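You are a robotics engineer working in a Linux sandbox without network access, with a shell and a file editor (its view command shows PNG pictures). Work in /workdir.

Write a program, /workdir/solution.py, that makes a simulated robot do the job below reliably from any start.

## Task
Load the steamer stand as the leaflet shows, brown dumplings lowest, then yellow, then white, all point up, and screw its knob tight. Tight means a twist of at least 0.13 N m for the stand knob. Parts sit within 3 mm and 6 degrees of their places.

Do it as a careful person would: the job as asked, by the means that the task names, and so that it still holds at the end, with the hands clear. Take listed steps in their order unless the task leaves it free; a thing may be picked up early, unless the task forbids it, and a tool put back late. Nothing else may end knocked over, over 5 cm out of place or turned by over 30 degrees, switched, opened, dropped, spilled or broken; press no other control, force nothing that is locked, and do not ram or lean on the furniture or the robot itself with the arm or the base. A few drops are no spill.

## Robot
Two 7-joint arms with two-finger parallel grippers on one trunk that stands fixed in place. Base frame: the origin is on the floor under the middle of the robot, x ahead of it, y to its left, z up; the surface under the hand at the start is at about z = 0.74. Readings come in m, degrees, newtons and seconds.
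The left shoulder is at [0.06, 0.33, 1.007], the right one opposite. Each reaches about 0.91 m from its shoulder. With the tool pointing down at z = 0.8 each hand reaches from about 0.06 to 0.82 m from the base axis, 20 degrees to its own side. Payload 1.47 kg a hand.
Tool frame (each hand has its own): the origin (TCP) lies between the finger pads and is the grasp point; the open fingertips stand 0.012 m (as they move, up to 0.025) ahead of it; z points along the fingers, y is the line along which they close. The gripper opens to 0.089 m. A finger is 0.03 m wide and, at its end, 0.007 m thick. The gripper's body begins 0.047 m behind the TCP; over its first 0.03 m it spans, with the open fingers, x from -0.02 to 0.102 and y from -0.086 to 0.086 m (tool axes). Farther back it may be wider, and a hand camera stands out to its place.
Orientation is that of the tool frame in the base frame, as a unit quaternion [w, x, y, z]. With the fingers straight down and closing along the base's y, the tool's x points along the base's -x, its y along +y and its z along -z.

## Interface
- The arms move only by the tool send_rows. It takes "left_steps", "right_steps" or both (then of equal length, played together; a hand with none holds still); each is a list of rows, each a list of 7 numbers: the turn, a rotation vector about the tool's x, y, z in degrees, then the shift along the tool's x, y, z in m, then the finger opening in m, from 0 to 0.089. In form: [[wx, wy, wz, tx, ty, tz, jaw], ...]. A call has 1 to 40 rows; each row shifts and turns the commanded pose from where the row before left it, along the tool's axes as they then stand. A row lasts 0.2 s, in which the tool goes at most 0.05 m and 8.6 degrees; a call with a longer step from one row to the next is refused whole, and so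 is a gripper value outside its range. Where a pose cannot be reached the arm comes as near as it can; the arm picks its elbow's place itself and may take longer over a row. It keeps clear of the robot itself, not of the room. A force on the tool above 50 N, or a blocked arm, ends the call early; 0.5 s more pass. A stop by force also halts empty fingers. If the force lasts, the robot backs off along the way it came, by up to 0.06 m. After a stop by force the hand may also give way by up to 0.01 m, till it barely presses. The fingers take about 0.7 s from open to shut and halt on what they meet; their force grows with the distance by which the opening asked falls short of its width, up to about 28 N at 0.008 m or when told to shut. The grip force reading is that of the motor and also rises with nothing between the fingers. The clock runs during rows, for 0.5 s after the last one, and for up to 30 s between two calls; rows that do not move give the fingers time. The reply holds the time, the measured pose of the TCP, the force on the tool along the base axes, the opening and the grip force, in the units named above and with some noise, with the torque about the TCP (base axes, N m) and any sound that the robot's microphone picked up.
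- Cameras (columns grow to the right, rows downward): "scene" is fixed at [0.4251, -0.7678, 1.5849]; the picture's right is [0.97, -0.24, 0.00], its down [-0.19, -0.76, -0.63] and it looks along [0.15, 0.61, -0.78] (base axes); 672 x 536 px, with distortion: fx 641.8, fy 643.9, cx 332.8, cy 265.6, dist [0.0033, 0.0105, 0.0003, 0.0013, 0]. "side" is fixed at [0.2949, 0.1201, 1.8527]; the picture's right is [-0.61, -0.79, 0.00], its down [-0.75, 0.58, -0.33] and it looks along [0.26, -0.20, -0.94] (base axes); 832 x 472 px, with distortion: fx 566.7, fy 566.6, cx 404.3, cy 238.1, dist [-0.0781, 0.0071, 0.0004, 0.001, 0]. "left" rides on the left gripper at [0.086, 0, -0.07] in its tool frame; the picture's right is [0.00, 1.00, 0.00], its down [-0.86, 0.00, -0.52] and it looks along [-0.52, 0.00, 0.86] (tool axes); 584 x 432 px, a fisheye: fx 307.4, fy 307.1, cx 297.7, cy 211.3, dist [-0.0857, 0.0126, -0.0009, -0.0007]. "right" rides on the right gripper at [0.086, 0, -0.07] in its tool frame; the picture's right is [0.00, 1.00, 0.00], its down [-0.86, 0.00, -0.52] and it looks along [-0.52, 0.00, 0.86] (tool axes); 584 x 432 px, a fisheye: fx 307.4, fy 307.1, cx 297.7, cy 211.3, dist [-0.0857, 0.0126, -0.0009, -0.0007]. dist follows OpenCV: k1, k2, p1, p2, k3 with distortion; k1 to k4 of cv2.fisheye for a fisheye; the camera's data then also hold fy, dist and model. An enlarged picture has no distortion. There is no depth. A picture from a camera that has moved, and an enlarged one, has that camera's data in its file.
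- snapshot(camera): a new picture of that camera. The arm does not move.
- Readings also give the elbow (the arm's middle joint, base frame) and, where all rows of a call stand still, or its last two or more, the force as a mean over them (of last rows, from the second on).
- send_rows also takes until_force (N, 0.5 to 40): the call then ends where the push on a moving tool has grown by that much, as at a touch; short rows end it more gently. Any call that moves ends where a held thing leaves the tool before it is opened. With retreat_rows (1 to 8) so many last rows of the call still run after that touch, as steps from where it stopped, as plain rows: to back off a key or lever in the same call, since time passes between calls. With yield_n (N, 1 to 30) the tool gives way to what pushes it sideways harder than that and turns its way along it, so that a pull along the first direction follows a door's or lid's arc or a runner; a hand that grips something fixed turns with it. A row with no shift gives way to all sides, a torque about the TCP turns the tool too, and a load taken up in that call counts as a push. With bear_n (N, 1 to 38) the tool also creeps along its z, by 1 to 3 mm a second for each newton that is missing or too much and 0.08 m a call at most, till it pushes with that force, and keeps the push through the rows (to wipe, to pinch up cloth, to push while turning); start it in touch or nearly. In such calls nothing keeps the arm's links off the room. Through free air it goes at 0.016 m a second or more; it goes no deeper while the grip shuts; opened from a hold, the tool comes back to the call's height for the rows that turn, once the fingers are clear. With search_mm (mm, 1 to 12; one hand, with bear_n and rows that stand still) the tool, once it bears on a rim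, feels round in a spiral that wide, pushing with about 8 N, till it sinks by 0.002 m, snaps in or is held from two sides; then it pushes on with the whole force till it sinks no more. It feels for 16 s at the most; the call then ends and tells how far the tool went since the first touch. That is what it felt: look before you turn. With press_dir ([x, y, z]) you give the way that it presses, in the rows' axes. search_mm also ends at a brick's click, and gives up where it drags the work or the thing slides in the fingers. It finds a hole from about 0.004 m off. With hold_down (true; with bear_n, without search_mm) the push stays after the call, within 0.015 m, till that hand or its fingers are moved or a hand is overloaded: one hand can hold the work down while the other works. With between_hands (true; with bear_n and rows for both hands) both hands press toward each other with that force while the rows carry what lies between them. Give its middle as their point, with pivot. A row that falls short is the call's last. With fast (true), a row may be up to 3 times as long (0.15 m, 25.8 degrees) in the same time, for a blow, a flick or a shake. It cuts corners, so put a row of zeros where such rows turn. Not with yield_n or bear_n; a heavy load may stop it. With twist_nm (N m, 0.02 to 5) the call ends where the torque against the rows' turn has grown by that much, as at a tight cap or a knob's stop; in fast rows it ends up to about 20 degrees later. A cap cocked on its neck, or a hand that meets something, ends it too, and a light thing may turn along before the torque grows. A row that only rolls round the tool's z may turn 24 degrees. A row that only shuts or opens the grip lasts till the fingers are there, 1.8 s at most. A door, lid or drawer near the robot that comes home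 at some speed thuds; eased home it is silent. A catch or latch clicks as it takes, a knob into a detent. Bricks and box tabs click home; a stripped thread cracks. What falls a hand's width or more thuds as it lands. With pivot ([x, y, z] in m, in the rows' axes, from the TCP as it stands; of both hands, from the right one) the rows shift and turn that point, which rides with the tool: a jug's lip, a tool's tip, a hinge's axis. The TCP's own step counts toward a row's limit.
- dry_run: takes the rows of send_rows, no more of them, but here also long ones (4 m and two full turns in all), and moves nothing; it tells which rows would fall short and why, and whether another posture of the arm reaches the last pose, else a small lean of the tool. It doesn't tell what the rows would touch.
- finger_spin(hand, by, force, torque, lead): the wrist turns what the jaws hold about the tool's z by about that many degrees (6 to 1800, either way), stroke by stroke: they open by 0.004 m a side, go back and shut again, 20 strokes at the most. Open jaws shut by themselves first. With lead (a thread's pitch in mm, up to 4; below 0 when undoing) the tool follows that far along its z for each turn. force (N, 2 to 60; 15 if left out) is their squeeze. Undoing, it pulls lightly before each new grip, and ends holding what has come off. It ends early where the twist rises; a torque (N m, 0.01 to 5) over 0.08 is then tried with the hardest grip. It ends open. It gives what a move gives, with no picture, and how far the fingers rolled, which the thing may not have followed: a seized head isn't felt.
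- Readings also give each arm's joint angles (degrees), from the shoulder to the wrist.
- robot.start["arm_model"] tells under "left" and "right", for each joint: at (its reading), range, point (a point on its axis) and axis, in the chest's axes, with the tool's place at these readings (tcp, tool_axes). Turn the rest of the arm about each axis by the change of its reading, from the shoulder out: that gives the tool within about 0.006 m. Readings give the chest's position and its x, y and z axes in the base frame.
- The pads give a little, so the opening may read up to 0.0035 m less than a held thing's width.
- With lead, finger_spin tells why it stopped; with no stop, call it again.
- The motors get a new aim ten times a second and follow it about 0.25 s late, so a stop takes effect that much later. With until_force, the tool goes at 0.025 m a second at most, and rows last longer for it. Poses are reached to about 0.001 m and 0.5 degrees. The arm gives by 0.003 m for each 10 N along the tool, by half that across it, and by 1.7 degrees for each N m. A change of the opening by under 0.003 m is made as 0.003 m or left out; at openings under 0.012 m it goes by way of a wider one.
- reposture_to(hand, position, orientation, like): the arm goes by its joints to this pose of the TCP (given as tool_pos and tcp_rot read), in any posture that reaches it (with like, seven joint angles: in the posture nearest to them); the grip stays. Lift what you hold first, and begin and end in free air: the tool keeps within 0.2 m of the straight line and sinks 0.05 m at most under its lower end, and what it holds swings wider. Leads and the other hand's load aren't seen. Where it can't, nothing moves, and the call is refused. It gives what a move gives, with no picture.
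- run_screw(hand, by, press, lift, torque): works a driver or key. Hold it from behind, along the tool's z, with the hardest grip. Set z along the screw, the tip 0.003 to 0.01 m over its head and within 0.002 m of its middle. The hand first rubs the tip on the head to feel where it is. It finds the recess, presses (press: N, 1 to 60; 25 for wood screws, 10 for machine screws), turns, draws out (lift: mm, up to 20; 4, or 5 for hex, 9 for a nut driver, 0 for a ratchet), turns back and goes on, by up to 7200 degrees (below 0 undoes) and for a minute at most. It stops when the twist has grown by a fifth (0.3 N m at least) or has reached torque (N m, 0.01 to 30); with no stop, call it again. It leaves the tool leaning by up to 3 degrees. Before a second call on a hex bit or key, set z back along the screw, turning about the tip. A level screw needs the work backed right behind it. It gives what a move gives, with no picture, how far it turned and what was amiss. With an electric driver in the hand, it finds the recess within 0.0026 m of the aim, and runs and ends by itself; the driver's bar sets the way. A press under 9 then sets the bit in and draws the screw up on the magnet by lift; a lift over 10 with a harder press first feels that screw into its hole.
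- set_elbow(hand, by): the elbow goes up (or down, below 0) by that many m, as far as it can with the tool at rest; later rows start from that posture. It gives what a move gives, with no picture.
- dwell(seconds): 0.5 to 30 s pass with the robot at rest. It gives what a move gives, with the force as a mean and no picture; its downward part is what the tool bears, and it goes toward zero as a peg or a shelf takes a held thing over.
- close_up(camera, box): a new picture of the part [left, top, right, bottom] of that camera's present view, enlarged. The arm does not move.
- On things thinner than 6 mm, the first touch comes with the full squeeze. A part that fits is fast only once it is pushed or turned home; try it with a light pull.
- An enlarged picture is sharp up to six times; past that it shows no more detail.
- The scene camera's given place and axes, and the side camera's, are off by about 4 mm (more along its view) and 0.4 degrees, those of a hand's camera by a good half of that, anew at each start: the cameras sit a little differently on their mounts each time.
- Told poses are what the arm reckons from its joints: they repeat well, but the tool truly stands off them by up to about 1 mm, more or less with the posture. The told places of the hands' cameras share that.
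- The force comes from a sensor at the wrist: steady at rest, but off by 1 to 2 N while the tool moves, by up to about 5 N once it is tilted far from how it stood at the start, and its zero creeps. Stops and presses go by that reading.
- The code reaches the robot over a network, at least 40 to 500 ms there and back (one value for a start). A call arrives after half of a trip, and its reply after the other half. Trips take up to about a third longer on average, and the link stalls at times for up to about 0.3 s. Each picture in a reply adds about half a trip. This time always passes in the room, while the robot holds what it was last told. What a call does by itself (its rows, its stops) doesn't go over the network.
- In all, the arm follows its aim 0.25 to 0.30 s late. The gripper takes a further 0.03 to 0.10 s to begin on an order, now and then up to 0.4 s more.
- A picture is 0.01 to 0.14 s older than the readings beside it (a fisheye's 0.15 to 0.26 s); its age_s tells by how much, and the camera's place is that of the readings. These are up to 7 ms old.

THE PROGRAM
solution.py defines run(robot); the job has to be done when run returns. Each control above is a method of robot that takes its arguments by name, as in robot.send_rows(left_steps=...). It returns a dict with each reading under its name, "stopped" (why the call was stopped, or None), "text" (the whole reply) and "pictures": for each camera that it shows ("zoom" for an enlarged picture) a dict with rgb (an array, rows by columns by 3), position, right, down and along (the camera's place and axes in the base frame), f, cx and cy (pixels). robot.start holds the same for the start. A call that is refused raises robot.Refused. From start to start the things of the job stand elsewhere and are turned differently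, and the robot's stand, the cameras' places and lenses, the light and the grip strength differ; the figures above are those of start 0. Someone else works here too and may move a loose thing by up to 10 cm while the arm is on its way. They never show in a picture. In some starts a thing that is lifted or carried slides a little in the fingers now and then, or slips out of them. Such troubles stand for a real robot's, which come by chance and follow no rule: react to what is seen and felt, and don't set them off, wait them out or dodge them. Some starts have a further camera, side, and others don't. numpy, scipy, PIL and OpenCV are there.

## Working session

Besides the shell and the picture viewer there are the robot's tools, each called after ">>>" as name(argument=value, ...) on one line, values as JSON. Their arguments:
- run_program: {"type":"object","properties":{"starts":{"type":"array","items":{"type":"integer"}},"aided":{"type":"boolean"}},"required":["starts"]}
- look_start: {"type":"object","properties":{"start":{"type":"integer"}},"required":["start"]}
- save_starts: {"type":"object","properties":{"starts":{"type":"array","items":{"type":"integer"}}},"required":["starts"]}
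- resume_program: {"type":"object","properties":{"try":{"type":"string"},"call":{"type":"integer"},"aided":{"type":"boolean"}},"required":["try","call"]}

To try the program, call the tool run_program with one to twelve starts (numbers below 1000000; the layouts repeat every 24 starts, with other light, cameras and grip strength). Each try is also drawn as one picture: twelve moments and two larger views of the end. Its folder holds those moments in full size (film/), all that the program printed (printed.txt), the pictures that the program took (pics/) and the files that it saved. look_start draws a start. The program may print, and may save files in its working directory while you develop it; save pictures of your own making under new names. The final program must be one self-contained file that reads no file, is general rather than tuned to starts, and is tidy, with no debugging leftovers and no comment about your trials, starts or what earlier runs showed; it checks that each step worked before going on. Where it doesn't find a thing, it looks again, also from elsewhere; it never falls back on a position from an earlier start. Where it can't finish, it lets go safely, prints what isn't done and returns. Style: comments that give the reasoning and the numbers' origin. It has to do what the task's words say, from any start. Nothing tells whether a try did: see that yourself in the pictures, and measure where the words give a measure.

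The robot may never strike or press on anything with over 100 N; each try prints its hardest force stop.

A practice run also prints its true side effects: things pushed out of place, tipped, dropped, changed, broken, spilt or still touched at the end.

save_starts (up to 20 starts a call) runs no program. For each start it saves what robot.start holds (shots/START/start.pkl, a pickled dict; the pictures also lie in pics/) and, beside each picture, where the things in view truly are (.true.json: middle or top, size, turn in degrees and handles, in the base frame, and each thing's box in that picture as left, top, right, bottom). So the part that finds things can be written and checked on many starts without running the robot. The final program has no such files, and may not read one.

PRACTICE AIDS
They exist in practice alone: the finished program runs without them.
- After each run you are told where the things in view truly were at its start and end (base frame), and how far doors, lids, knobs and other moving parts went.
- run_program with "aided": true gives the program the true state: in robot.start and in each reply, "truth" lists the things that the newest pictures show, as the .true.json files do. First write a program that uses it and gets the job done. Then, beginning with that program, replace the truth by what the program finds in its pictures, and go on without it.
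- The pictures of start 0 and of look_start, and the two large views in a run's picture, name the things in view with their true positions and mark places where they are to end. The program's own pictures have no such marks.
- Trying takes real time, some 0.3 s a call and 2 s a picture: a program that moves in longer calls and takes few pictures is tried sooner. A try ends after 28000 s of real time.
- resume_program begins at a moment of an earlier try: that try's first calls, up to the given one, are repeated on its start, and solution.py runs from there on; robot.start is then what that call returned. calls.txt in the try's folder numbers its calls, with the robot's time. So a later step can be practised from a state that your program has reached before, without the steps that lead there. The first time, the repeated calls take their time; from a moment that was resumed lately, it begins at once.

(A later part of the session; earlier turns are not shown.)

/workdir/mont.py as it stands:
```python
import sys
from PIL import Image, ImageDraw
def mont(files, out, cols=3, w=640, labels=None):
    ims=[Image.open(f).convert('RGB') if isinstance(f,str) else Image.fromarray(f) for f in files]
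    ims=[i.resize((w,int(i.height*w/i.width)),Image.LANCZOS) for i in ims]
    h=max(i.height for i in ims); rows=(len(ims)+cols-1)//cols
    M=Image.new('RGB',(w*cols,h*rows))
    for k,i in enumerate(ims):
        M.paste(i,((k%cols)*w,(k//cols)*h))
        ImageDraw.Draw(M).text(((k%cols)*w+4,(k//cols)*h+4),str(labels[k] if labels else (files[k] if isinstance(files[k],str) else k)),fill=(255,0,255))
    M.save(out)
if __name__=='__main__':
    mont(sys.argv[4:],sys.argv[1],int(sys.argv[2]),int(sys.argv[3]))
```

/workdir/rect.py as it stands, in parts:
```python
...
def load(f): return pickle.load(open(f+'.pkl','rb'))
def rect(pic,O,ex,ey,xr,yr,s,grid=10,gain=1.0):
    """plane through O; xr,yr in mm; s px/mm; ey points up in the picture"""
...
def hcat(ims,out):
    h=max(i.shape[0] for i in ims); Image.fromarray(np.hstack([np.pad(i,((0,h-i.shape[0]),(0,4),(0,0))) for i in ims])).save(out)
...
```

>>> resume_program(try="011_start0", call=466, aided=true)

```text
start 0: the program ran to its end; ended at 708 s after 54 calls; force stops 0; side effects: st knob is still touched; picture: runs/013_start0/film.png
truly, at the start (base frame, m): steamer stand middle [0.645, -0.067, 0.819], turned -99.0 degrees; steamer plate middle [0.534, 0.206, 0.755], turned -87.0 degrees; brown dumpling middle [0.496, -0.224, 0.759], turned 87.0 degrees; brown dumpling middle [0.577, -0.298, 0.759], turned 127.0 degrees; brown dumpling middle [0.863, -0.427, 0.755], turned 159.0 degrees; spacer sleeve middle [0.465, -0.446, 0.755], turned 87.0 degrees; steamer plate middle [0.668, 0.293, 0.755], turned -87.0 degrees; yellow dumpling middle [0.581, -0.228, 0.759], turned 96.0 degrees; yellow dumpling middle [0.752, -0.227, 0.755], turned 174.0 degrees; yellow dumpling middle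 [0.489, -0.364, 0.759], turned 176.0 degrees; spacer sleeve middle [0.531, -0.449, 0.755], turned 87.0 degrees; steamer plate middle [0.676, 0.133, 0.755], turned -87.0 degrees; white dumpling middle [0.65, -0.303, 0.759], turned -157.0 degrees; white dumpling middle [0.492, -0.294, 0.759], turned 145.0 degrees; white dumpling middle [0.574, -0.368, 0.759], turned -175.0 degrees; spacer sleeve middle [0.597, -0.452, 0.755], turned 87.0 degrees
truly, at the end (base frame, m): steamer stand middle [0.648, -0.065, 0.819], turned -122.0 degrees; steamer plate middle [0.648, -0.065, 0.765], turned -149.0 degrees; brown dumpling middle [0.667, -0.099, 0.772], turned 105.0 degrees; brown dumpling middle [0.666, -0.033, 0.772], turned 70.0 degrees; brown dumpling middle [0.611, -0.066, 0.772], turned 165.0 degrees; steamer plate middle [0.648, -0.065, 0.809], turned -151.0 degrees; yellow dumpling middle [0.665, -0.1, 0.816], turned 141.0 degrees; yellow dumpling middle [0.667, -0.034, 0.816], turned 107.0 degrees; yellow dumpling middle [0.612, -0.065, 0.816], turned 155.0 degrees; steamer plate middle [0.648, -0.065, 0.853], turned -152.0 degrees; white dumpling middle [0.665, -0.1, 0.86], turned -107.0 degrees; white dumpling middle [0.668, -0.034, 0.86], turned 57.0 degrees; white dumpling middle [0.609, -0.065, 0.86], turned -171.0 degrees; spacer sleeve middle [0.648, -0.064, 0.875], turned 44.0 degrees; stand knob middle [0.648, -0.065, 0.9], turned -6.0 degrees; steamer leaflet middle [0.901, -0.115, 0.873], turned -85.0 degrees
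 Mz 0.06 j7 33.2 [-101.0, 83.0] []
t None 0.9043 F [-2.6, -2.0, 15.4] Mz 0.12 j7 37.1 [-101.0, 78.0] []
t None 0.9043 F [-2.8, -2.1, 15.1] Mz 0.13 j7 40.6 [-101.0, 75.0] []
t None 0.9043 F [-3.2, -1.6, 14.9] Mz 0.11 j7 44.3 [-101.0, 71.0] []
t None 0.9041 F [-3.1, -2.0, 15.3] Mz 0.14 j7 47.9 [-101.0, 67.0] []
t None 0.9041 F [-3.6, -2.7, 15.4] Mz 0.15 j7 51.5 [-101.0, 63.0] []
t None 0.9041 F [-3.6, -2.0, 15.6] Mz 0.19 j7 55.3 [-101.0, 59.0] []
t None 0.9041 F [-3.2, -2.4, 15.3] Mz 0.21 j7 59.0 [-101.0, 55.0] []
t None 0.9041 F [-3.7, -2.4, 15.4] Mz 0.21 j7 62.7 [-101.0, 51.0] []
t None 0.9042 F [-2.8, -2.2, 15.0] Mz 0.21 j7 66.3 [-101.0, 48.0] []
t None 0.9042 F [-1.7, 0.0, 14.3] Mz 0.25 j7 70.0 [-101.0, 44.0] []
t None 0.9042 F [-1.5, -0.8, 14.2] Mz 0.24 j7 73.6 [-102.0, 40.0] []
t None 0.9041 F [-1.7, -0.8, 14.7] Mz 0.31 j7 78.2 [-102.0, 35.0] []
t None 0.9041 F [-1.8, -0.3, 14.5] Mz 0.29 j7 81.7 [-102.0, 32.0] []
t None 0.9041 F [-1.6, -0.4, 14.1] Mz 0.31 j7 85.4 [-102.0, 27.0] []
t None 0.9041 F [-1.5, -0.6, 14.3] Mz 0.34 j7 89.1 [-102.0, 23.0] []
t None 0.904 F [-1.2, -0.6, 14.1] Mz 0.33 j7 92.5 [-103.0, 20.0] []
t None 0.904 F [-0.3, -0.2, 14.2] Mz 0.34 j7 96.2 [-104.0, 16.0] []
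t None 0.904 F [0.6, -0.6, 14.2] Mz 0.35 j7 100.3 [-106.0, 12.0] []
t None 0.9039 F [0.6, -0.5, 12.6] Mz 0.39 j7 103.8 [-109.0, 9.0] []
t None 0.9038 F [-0.8, -1.5, 13.2] Mz 0.37 j7 107.7 [-112.0, 5.0] []
t None 0.9037 F [0.2, -0.4, 12.5] Mz 0.34 j7 111.2 [-115.0, 2.0] []
t None 0.9036 F [0.5, -0.5, 12.8] Mz 0.34 j7 114.9 [-118.0, -2.0] []
t None 0.9035 F [-0.8, -1.3, 13.0] Mz 0.34 j7 118.9 [-122.0, -6.0] []
time_s: 707.7
left_tool_pos: [0.4985, 0.299, 0.9997]
left_tcp_rot: [-0.001, 0.925, 0.002, 0.38]
left_wrist_force: [0.3, 1.4, 0.1]
left_mean force: [0.27, 1.33, -0.04]
left_wrist_torque: [-0.17, 0.07, -0.15]
left_finger_gap: 0.0262
left_finger_force: 0.1
left_joint angles: [-6.0, -29.6, 12.7, 160.0, 7.9, 4.6, 0.4]
left_elbow: [-0.0381, 0.3079, 1.287]
right_tool_pos: [0.6482, -0.0655, 0.9035]
right_tcp_rot: [-0.007, 0.726, -0.688, 0.005]
right_wrist_force: [-0.8, -1.3, 13.0]
right_mean force: [-0.35, -1.4, 12.75]
right_wrist_torque: [-0.02, 0.11, 0.34]
right_finger_gap: 0.0293
right_finger_force: 28.1
right_joint angles: [9.9, 39.0, 21.2, 74.9, -14.5, 67.7, 118.9]
right_elbow: [0.2761, -0.2729, 1.204]
right joints allow a turn about the tool's z of: [60.0, -310.0]
chest position: [-0.0003, -0.0, 1.007]
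chest axes: [[1.0, 0.0, 0.0003], [0.0, 1.0, 0.0], [-0.0003, 0.0, 1.0]]
```

```bash
cd /workdir; cat runs/013_start0/printed.txt | cut -c1-220
```

```text
0 stopped in row 10 (right hand): the torque grew by 0.9044 F [0.0, 1.3, 0.7] Mz -0.02 j7 29.6 [-100.0, 86.0] []
press None 0.9044 F [-7.2, -3.8, 16.9] Mz 0.03 j7 29.7 [-100.0, 86.0] []
t None 0.9043 F [-2.9, -1.9, 15.3] Mz 0.06 j7 33.2 [-101.0, 83.0] []
t None 0.9043 F [-2.6, -2.0, 15.4] Mz 0.12 j7 37.1 [-101.0, 78.0] []
t None 0.9043 F [-2.8, -2.1, 15.1] Mz 0.13 j7 40.6 [-101.0, 75.0] []
t None 0.9043 F [-3.2, -1.6, 14.9] Mz 0.11 j7 44.3 [-101.0, 71.0] []
t None 0.9041 F [-3.1, -2.0, 15.3] Mz 0.14 j7 47.9 [-101.0, 67.0] []
t None 0.9041 F [-3.6, -2.7, 15.4] Mz 0.15 j7 51.5 [-101.0, 63.0] []
t None 0.9041 F [-3.6, -2.0, 15.6] Mz 0.19 j7 55.3 [-101.0, 59.0] []
t None 0.9041 F [-3.2, -2.4, 15.3] Mz 0.21 j7 59.0 [-101.0, 55.0] []
t None 0.9041 F [-3.7, -2.4, 15.4] Mz 0.21 j7 62.7 [-101.0, 51.0] []
t None 0.9042 F [-2.8, -2.2, 15.0] Mz 0.21 j7 66.3 [-101.0, 48.0] []
t None 0.9042 F [-1.7, 0.0, 14.3] Mz 0.25 j7 70.0 [-101.0, 44.0] []
t None 0.9042 F [-1.5, -0.8, 14.2] Mz 0.24 j7 73.6 [-102.0, 40.0] []
t None 0.9041 F [-1.7, -0.8, 14.7] Mz 0.31 j7 78.2 [-102.0, 35.0] []
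t None 0.9041 F [-1.8, -0.3, 14.5] Mz 0.29 j7 81.7 [-102.0, 32.0] []
t None 0.9041 F [-1.6, -0.4, 14.1] Mz 0.31 j7 85.4 [-102.0, 27.0] []
t None 0.9041 F [-1.5, -0.6, 14.3] Mz 0.34 j7 89.1 [-102.0, 23.0] []
t None 0.904 F [-1.2, -0.6, 14.1] Mz 0.33 j7 92.5 [-103.0, 20.0] []
t None 0.904 F [-0.3, -0.2, 14.2] Mz 0.34 j7 96.2 [-104.0, 16.0] []
t None 0.904 F [0.6, -0.6, 14.2] Mz 0.35 j7 100.3 [-106.0, 12.0] []
t None 0.9039 F [0.6, -0.5, 12.6] Mz 0.39 j7 103.8 [-109.0, 9.0] []
t None 0.9038 F [-0.8, -1.5, 13.2] Mz 0.37 j7 107.7 [-112.0, 5.0] []
t None 0.9037 F [0.2, -0.4, 12.5] Mz 0.34 j7 111.2 [-115.0, 2.0] []
t None 0.9036 F [0.5, -0.5, 12.8] Mz 0.34 j7 114.9 [-118.0, -2.0] []
t None 0.9035 F [-0.8, -1.3, 13.0] Mz 0.34 j7 118.9 [-122.0, -6.0] []
time_s: 707.7
left_tool_pos: [0.4985, 0.299, 0.9997]
left_tcp_rot: [-0.001, 0.925, 0.002, 0.38]
left_wrist_force: [0.3, 1.4, 0.1]
left_mean force: [0.27, 1.33, -0.04]
left_wrist_torque: [-0.17, 0.07, -0.15]
left_finger_gap: 0.0262
left_finger_force: 0.1
left_joint angles: [-6.0, -29.6, 12.7, 160.0, 7.9, 4.6, 0.4]
left_elbow: [-0.0381, 0.3079, 1.287]
right_tool_pos: [0.6482, -0.0655, 0.9035]
right_tcp_rot: [-0.007, 0.726, -0.688, 0.005]
right_wrist_force: [-0.8, -1.3, 13.0]
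right_mean force: [-0.35, -1.4, 12.75]
right_wrist_torque: [-0.02, 0.11, 0.34]
right_finger_gap: 0.0293
right_finger_force: 28.1
right_joint angles: [9.9, 39.0, 21.2, 74.9, -14.5, 67.7, 118.9]
right_elbow: [0.2761, -0.2729, 1.204]
right joints allow a turn about the tool's z of: [60.0, -310.0]
chest position: [-0.0003, -0.0, 1.007]
chest axes: [[1.0, 0.0, 0.0003], [0.0, 1.0, 0.0], [-0.0003, 0.0, 1.0]]
```

```bash
cd /workdir
python3 mont.py m1.png 3 584 runs/007_start0/{s0,s1,p0,tip0,p0_w,p0_b}.png; python3 mont.py m2.png 3 584 runs/007_start0/{d00_a,d00_h,d00_z,sl0,sl0_b,full1}.png
```

```text
(no output)
```

View /workdir/m1.png

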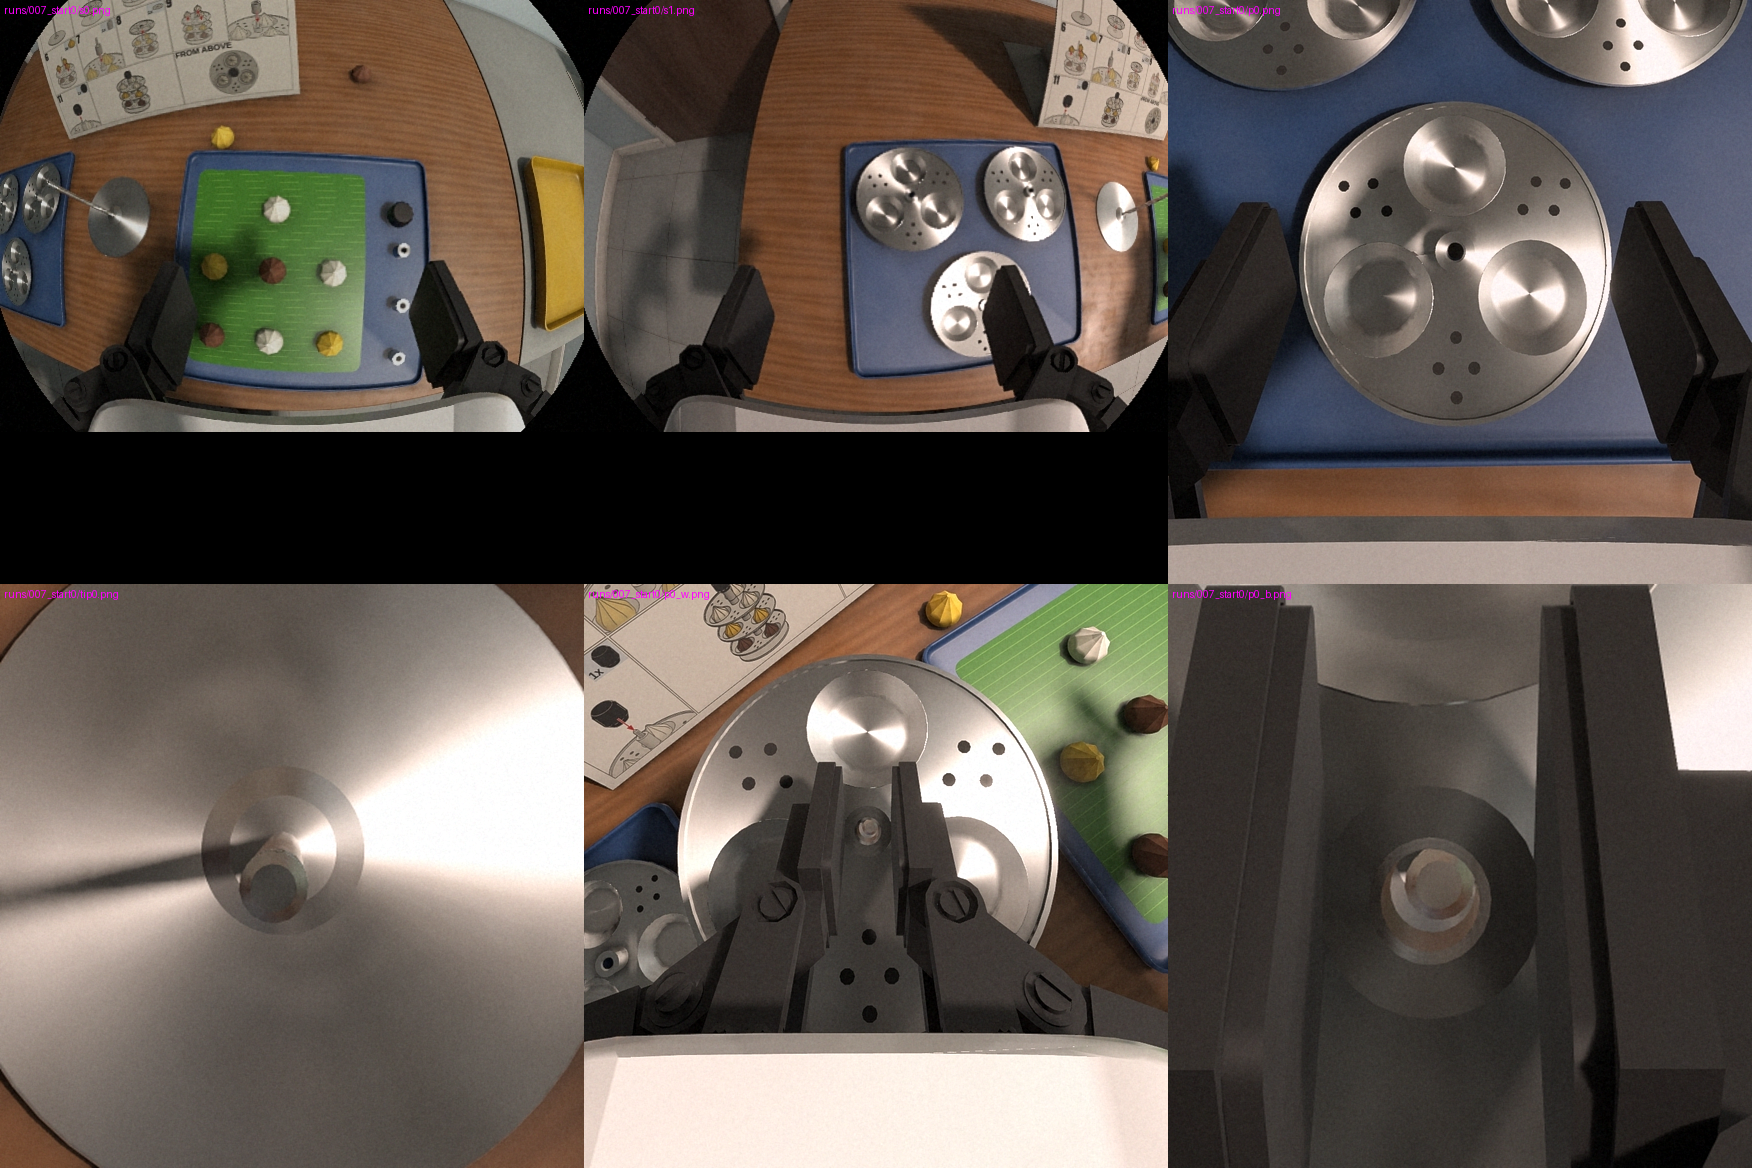

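View /workdir/m2.png

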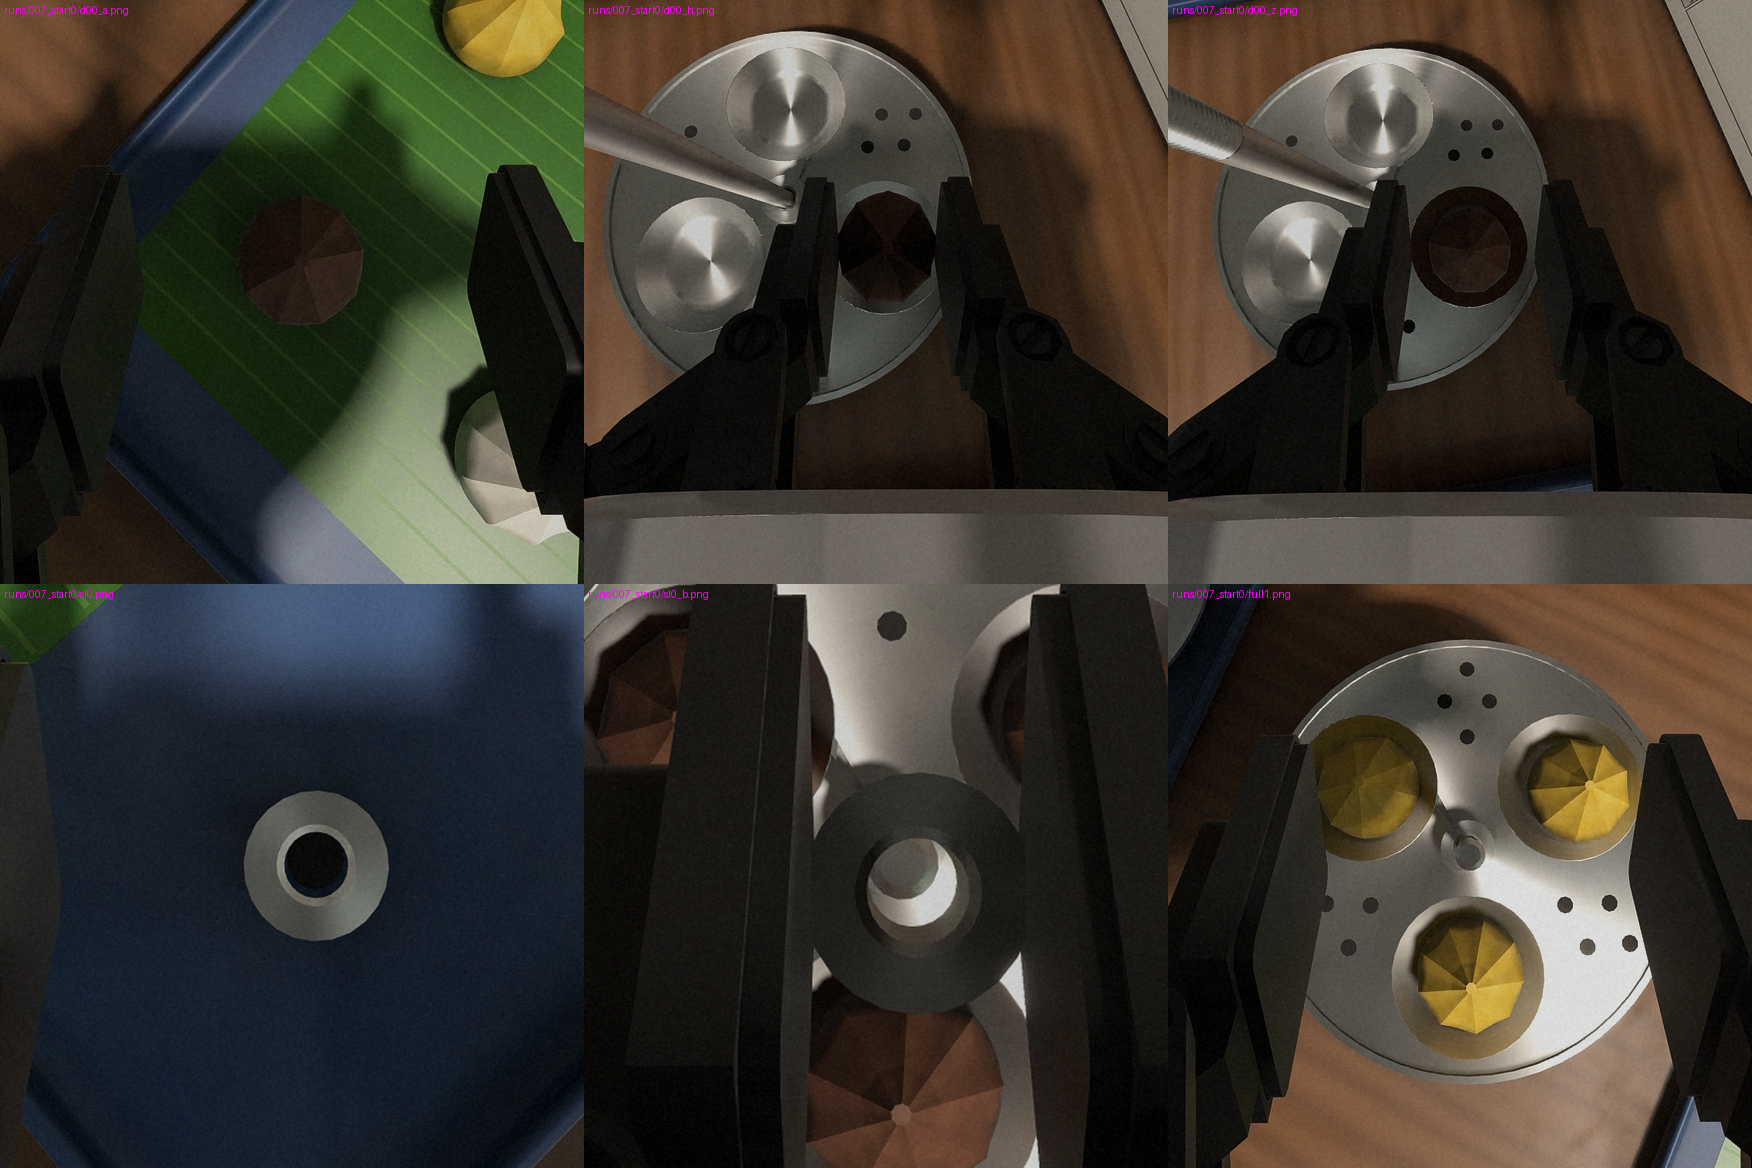

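```bash
cd /workdir; ls shots/1/pics; python3 mont.py m1.png 4 480 $(for i in $(seq 0 15); do echo shots/$i/pics/*scene.png; done); python3 mont.py m2.png 4 480 $(for i in $(seq 0 15); do echo shots/$i/pics/*right.png; done)
```

```text
000_left.json
000_left.png
000_left.true.json
000_right.json
000_right.png
000_right.true.json
000_scene.json
000_scene.png
000_scene.true.json
000_side.json
000_side.png
000_side.true.json
```

View /workdir/m1.png

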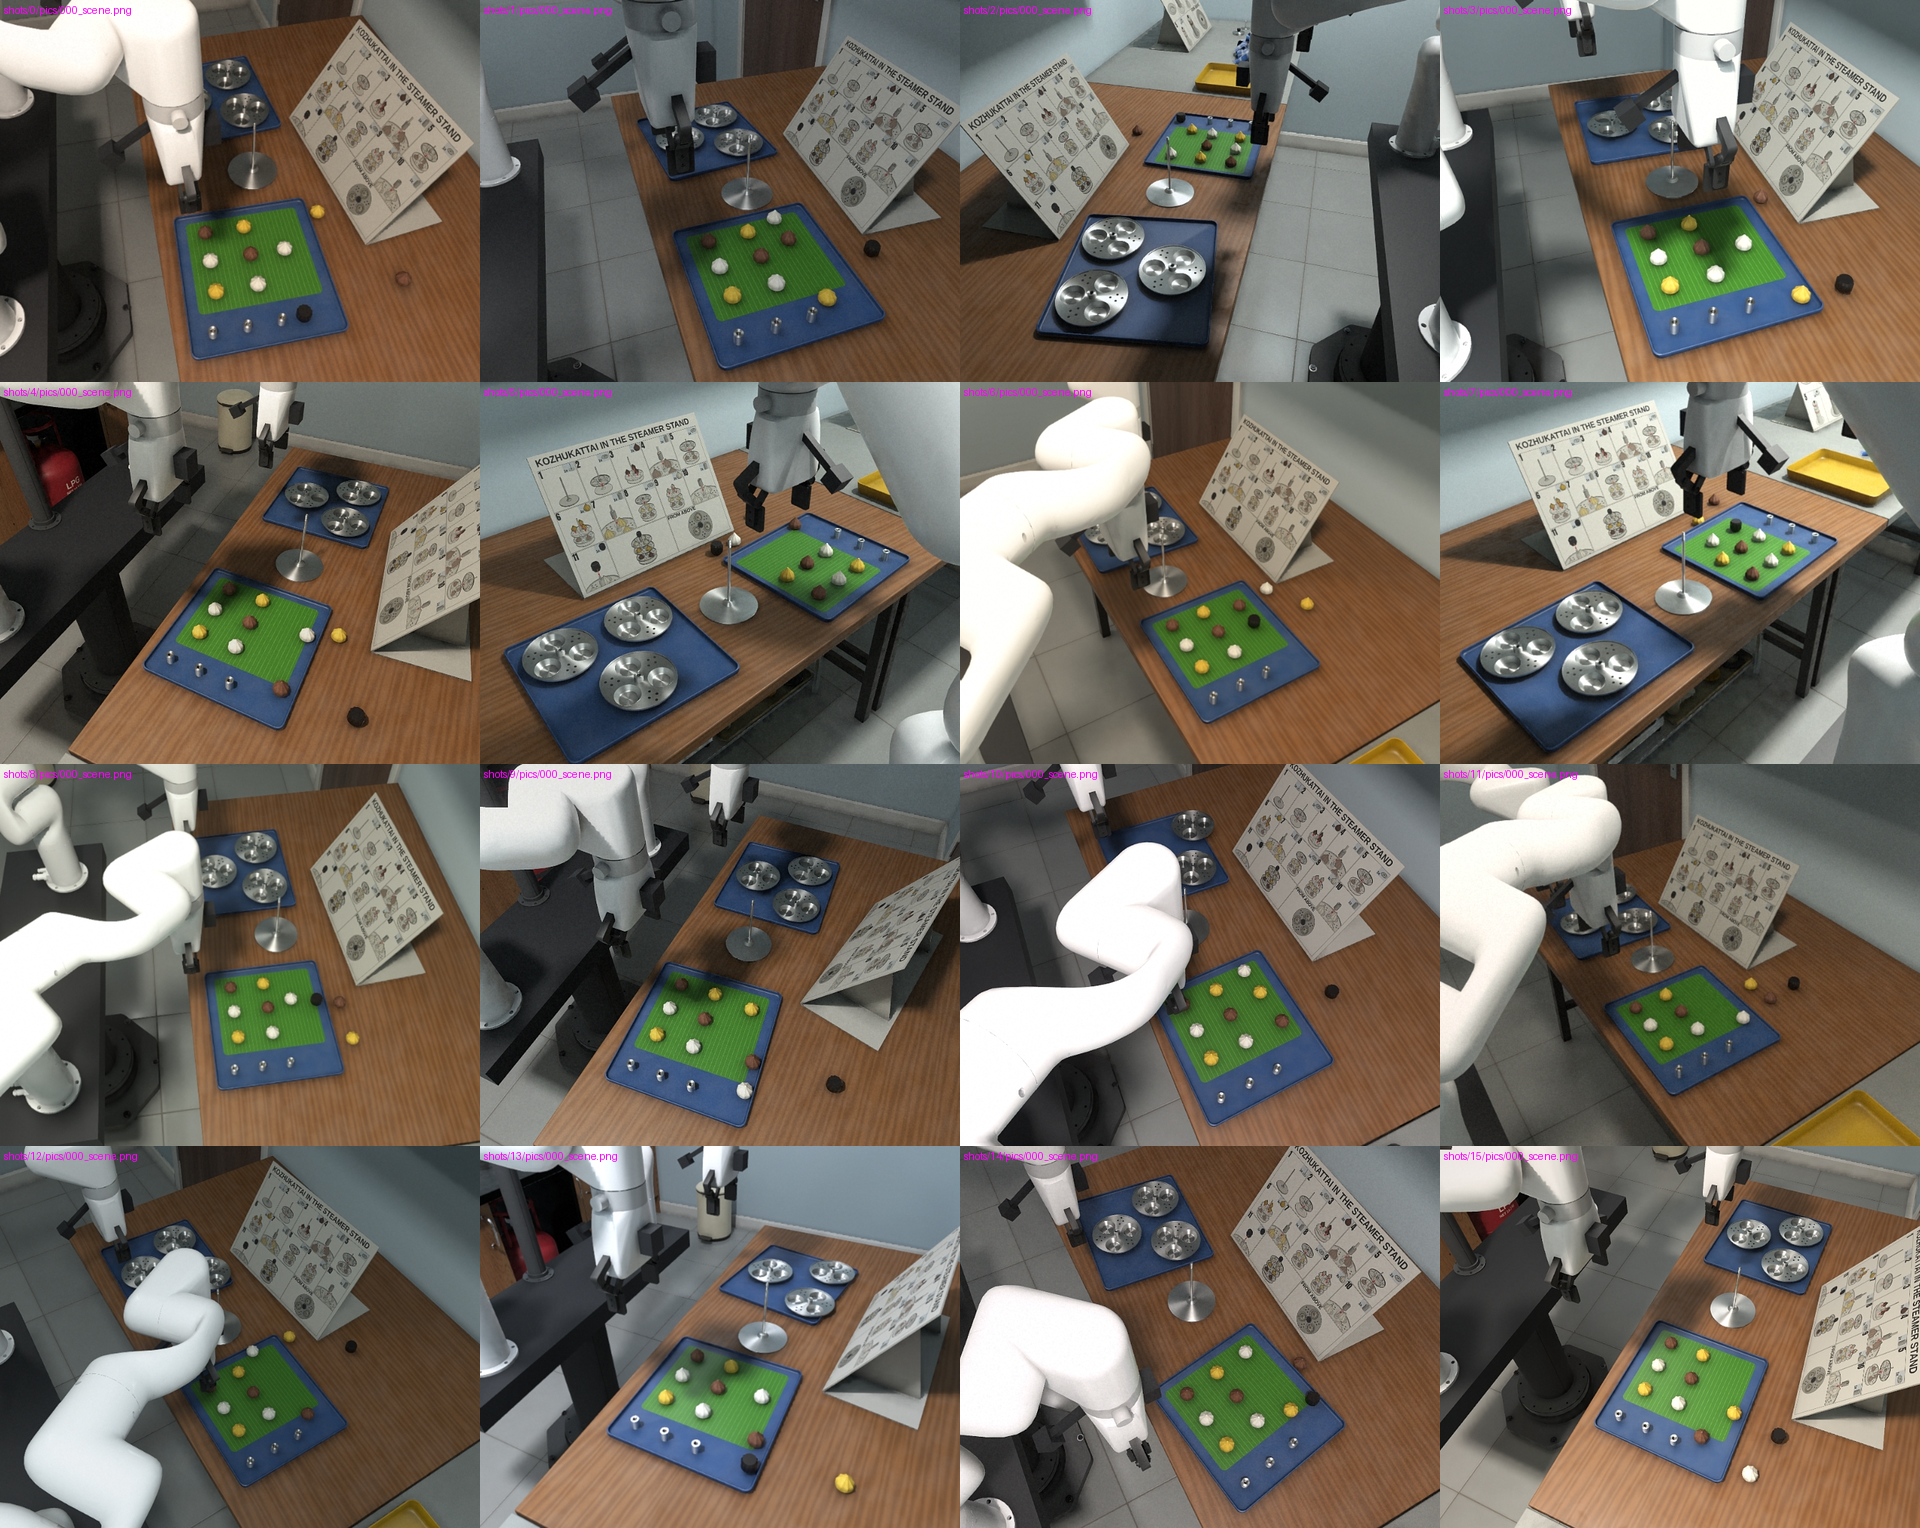

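View /workdir/m2.png

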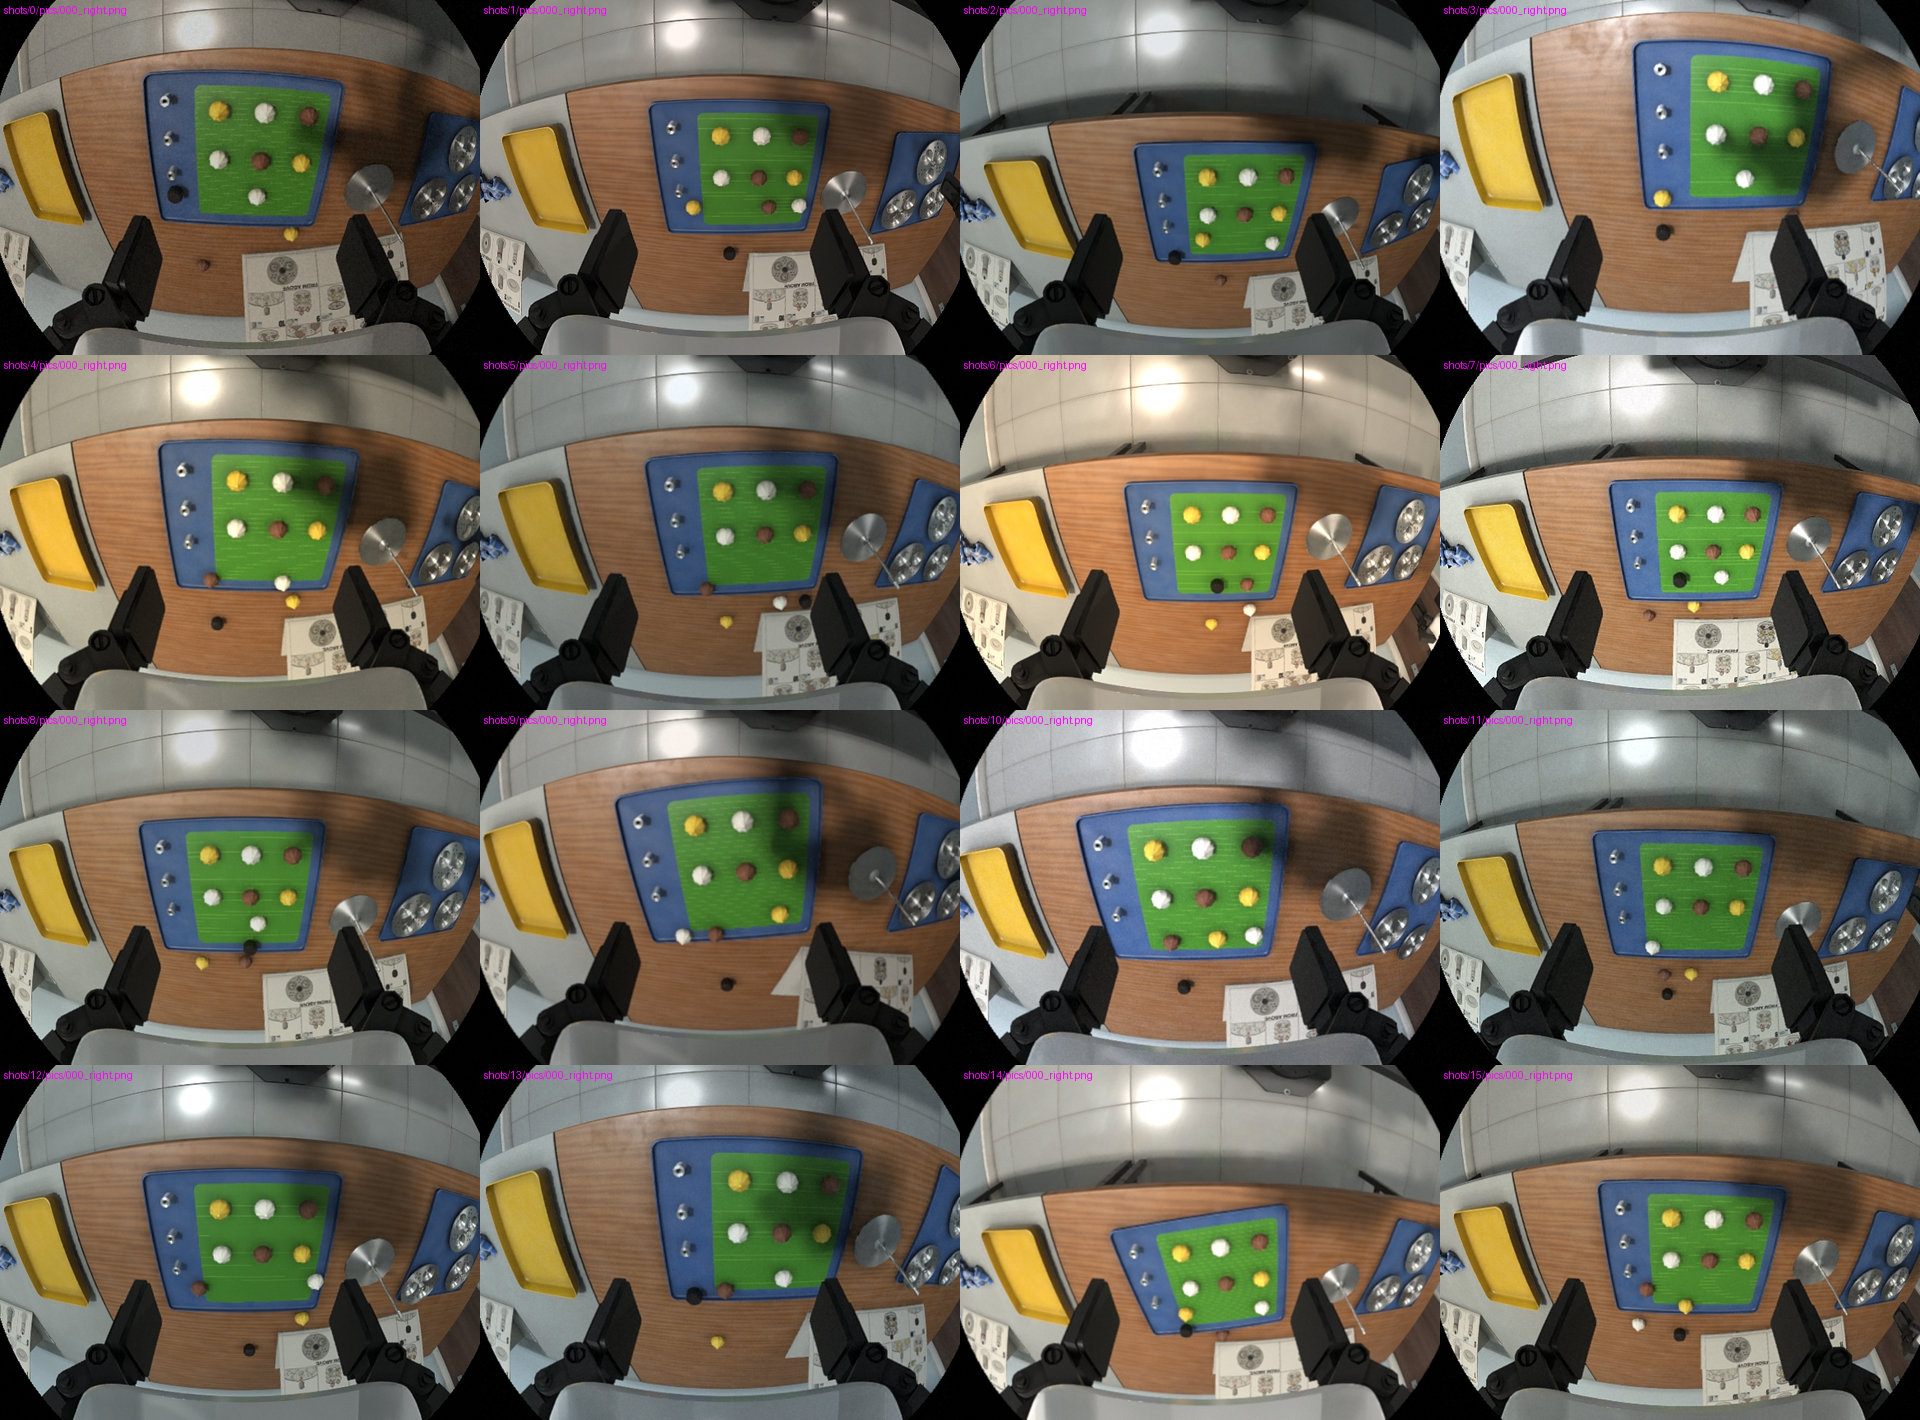

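```bash
cd /workdir; cat > t2.py <<'EOF'
import json,glob,numpy as np
for s in range(16):
    T={}
    for f in glob.glob(f'shots/{s}/pics/*.true.json'):
        j=json.load(open(f)); j=j if isinstance(j,list) else j.get('things',j)
        for t in j:
            T[(t['name'],tuple(t['centre']))]=t
    if s==0: print(set(k[0] for k in T)); print([t for k,t in T.items() if 'leaf' in k[0] or 'tray' in k[0]][:3])
    print(s,[(k[0][:6],k[1],t.get('tilt')) for k,t in T.items() if ('dump' in k[0] and (k[1][0]>0.62 or t.get('tilt'))) or 'knob' in k[0] or 'leaf' in k[0]])
EOF
python3 t2.py; cat runs/013_start0/calls.txt | tail -3; ls runs/013_start0/pics | head
```

```text
{'brown dumpling', 'spacer sleeve', 'yellow dumpling', 'steamer plate', 'steamer stand', 'white dumpling'}
[]
0 [('brown ', (0.863, -0.427, 0.755), 0), ('yellow', (0.752, -0.227, 0.755), 0), ('white ', (0.65, -0.303, 0.759), 0)]
1 [('brown ', (0.65, -0.127, 0.759), 0), ('yellow', (0.65, -0.281, 0.759), 0), ('white ', (0.647, -0.062, 0.759), 0)]
2 [('brown ', (0.63, -0.158, 0.759), 0), ('brown ', (0.859, -0.194, 0.755), 0), ('yellow', (0.629, -0.088, 0.759), 0), ('yellow', (0.697, -0.238, 0.759), 0), ('white ', (0.714, -0.086, 0.759), 0), ('white ', (0.631, -0.228, 0.759), 0)]
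3 [('brown ', (0.714, -0.142, 0.755), 0), ('yellow', (0.657, -0.408, 0.759), 0)]
4 [('brown ', (0.687, -0.225, 0.759), 0), ('yellow', (0.756, -0.054, 0.755), 0), ('white ', (0.695, -0.084, 0.759), 0)]
5 [('brown ', (0.708, -0.224, 0.759), 0), ('yellow', (0.824, -0.184, 0.755), 0), ('white ', (0.759, -0.063, 0.755), 0)]
6 [('brown ', (0.635, -0.15, 0.759), 0), ('brown ', (0.724, -0.103, 0.759), 0), ('yellow', (0.635, -0.08, 0.759), 0), ('yellow', (0.874, -0.179, 0.755), 0), ('white ', (0.818, -0.085, 0.755), 0), ('white ', (0.635, -0.22, 0.759), 0)]
7 [('brown ', (0.783, -0.238, 0.755), 0), ('yellow', (0.741, -0.124, 0.755), 0), ('white ', (0.644, -0.066, 0.759), 0)]
8 [('brown ', (0.768, -0.209, 0.755), 0), ('yellow', (0.775, -0.31, 0.755), 0), ('white ', (0.647, -0.184, 0.759), 0)]
9 [('brown ', (0.657, -0.216, 0.759), 0), ('white ', (0.664, -0.278, 0.759), 0)]
10 [('brown ', (0.661, -0.246, 0.759), 0), ('yellow', (0.651, -0.163, 0.759), 0), ('white ', (0.643, -0.097, 0.759), 0)]
11 [('brown ', (0.624, -0.159, 0.759), 0), ('brown ', (0.836, -0.239, 0.755), 0), ('yellow', (0.625, -0.089, 0.759), 0), ('yellow', (0.83, -0.172, 0.755), 0), ('white ', (0.733, -0.259, 0.759), 0), ('white ', (0.622, -0.229, 0.759), 0)]
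12 [('brown ', (0.665, -0.269, 0.759), 0), ('yellow', (0.762, -0.053, 0.755), 0), ('white ', (0.65, -0.044, 0.759), 0)]
13 [('brown ', (0.705, -0.29, 0.759), 0), ('yellow', (0.874, -0.307, 0.755), 0), ('white ', (0.678, -0.185, 0.759), 0)]
14 [('brown ', (0.633, -0.32, 0.759), 0), ('brown ', (0.803, -0.319, 0.755), 0), ('yellow', (0.621, -0.251, 0.759), 0), ('yellow', (0.722, -0.402, 0.759), 0), ('white ', (0.705, -0.237, 0.759), 0), ('white ', (0.644, -0.389, 0.759), 0)]
15 [('brown ', (0.63, -0.098, 0.759), 0), ('brown ', (0.703, -0.22, 0.759), 0), ('yellow', (0.631, -0.028, 0.759), 0), ('yellow', (0.75, -0.141, 0.759), 0), ('white ', (0.821, -0.252, 0.755), 0), ('white ', (0.628, -0.168, 0.759), 0)]
518 705.8 s snapshot
519 707.7 s send_rows
520 707.9 s snapshot
518_left.json
518_left.png
519_right.json
519_right.png
520_scene.json
520_scene.png
521_right.json
521_right.png
523_right.json
523_right.png
```

```bash
cd /workdir; cat > t2.py <<'EOF'
exec(open('rect.py').read())
import glob
seen=set()
for f in sorted(glob.glob('runs/0*/*.pkl')):
    p=pickle.load(open(f,'rb'))
    for t in p.get('read',{}).get('truth',[]) if isinstance(p,dict) else []:
        if t['name'] not in seen: seen.add(t['name']); print(f,t)
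p=load('runs/007_start0/s0'); print({k:v for k,v in p.items() if k not in('rgb','read')})
a=rect(p,[0,0,0.74],[0,-1,0],[1,0,0],(-100,600),(380,1100),1.3,50)
p=load('runs/007_start0/s1'); b=rect(p,[0,0,0.74],[0,-1,0],[1,0,0],(-500,200),(380,1100),1.3,50)
hcat([b,a],'m1.png')
p=load('runs/007_start0/p0'); print({k:v for k,v in p.items() if k not in('rgb','read')})
EOF
python3 t2.py
```

```text
runs/004_start0/a0.pkl {'name': 'steamer stand', 'centre': [0.645, -0.067, 0.819], 'size': [0.12, 0.12, 0.159], 'yaw': -99.0, 'tilt': 0, 'foot_top_z': [0.74, 0.899]}
runs/004_start0/a0.pkl {'name': 'steamer plate', 'centre': [0.534, 0.206, 0.755], 'size': [0.131, 0.129, 0.022], 'yaw': -87.0, 'tilt': 0, 'foot_top_z': [0.744, 0.766]}
runs/004_start0/a0.pkl {'name': 'brown dumpling', 'centre': [0.496, -0.224, 0.759], 'size': [0.032, 0.032, 0.031], 'yaw': 87.0, 'tilt': 0, 'foot_top_z': [0.744, 0.775]}
runs/004_start0/a0.pkl {'name': 'spacer sleeve', 'centre': [0.465, -0.446, 0.755], 'size': [0.016, 0.016, 0.022], 'yaw': 87.0, 'tilt': 0, 'foot_top_z': [0.744, 0.766]}
runs/004_start0/a0.pkl {'name': 'yellow dumpling', 'centre': [0.581, -0.228, 0.759], 'size': [0.032, 0.032, 0.031], 'yaw': 96.0, 'tilt': 0, 'foot_top_z': [0.744, 0.775]}
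runs/004_start0/a0.pkl {'name': 'white dumpling', 'centre': [0.65, -0.303, 0.759], 'size': [0.032, 0.032, 0.031], 'yaw': -157.0, 'tilt': 0, 'foot_top_z': [0.744, 0.775]}
runs/009_start0/k0.pkl {'name': 'stand knob', 'centre': [0.549, -0.151, 0.984], 'size': [0.03, 0.03, 0.028], 'yaw': 90.0, 'tilt': 1, 'foot_top_z': [0.969, 0.998]}
runs/009_start0/k0.pkl {'name': 'blue tray', 'centre': [0.602, 0.209, 0.746], 'size': [0.32, 0.3, 0.012], 'yaw': -87.0, 'tilt': 0, 'foot_top_z': [0.74, 0.752]}
runs/009_start0/k1.pkl {'name': 'steamer leaflet', 'centre': [0.901, -0.115, 0.873], 'size': [0.42, 0.193, 0.265], 'yaw': -85.0, 'tilt': 0, 'foot_top_z': [0.74, 1.005]}
{'position': array([ 0.5605, -0.3301,  1.1106]), 'right': array([-4.2e-03, -1.0e+00,  6.0e-04]), 'down': array([-0.9707,  0.0039, -0.2401]), 'along': array([ 0.2401, -0.0016, -0.9708]), 'f': 307.4, 'cx': 297.7, 'cy': 211.3, 'fy': 307.1, 'dist': array([-0.0857,  0.0126, -0.0009, -0.0007]), 'model': 'fisheye', 'age_s': 0.213}
{'position': array([0.5381, 0.2067, 0.9666]), 'right': array([ 0.0404, -0.9992,  0.0042]), 'down': array([-0.9695, -0.0402, -0.242 ]), 'along': array([ 0.242 ,  0.0057, -0.9702]), 'f': 477.2, 'cx': 291.1, 'cy': 119.9, 'age_s': 0.185}
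```

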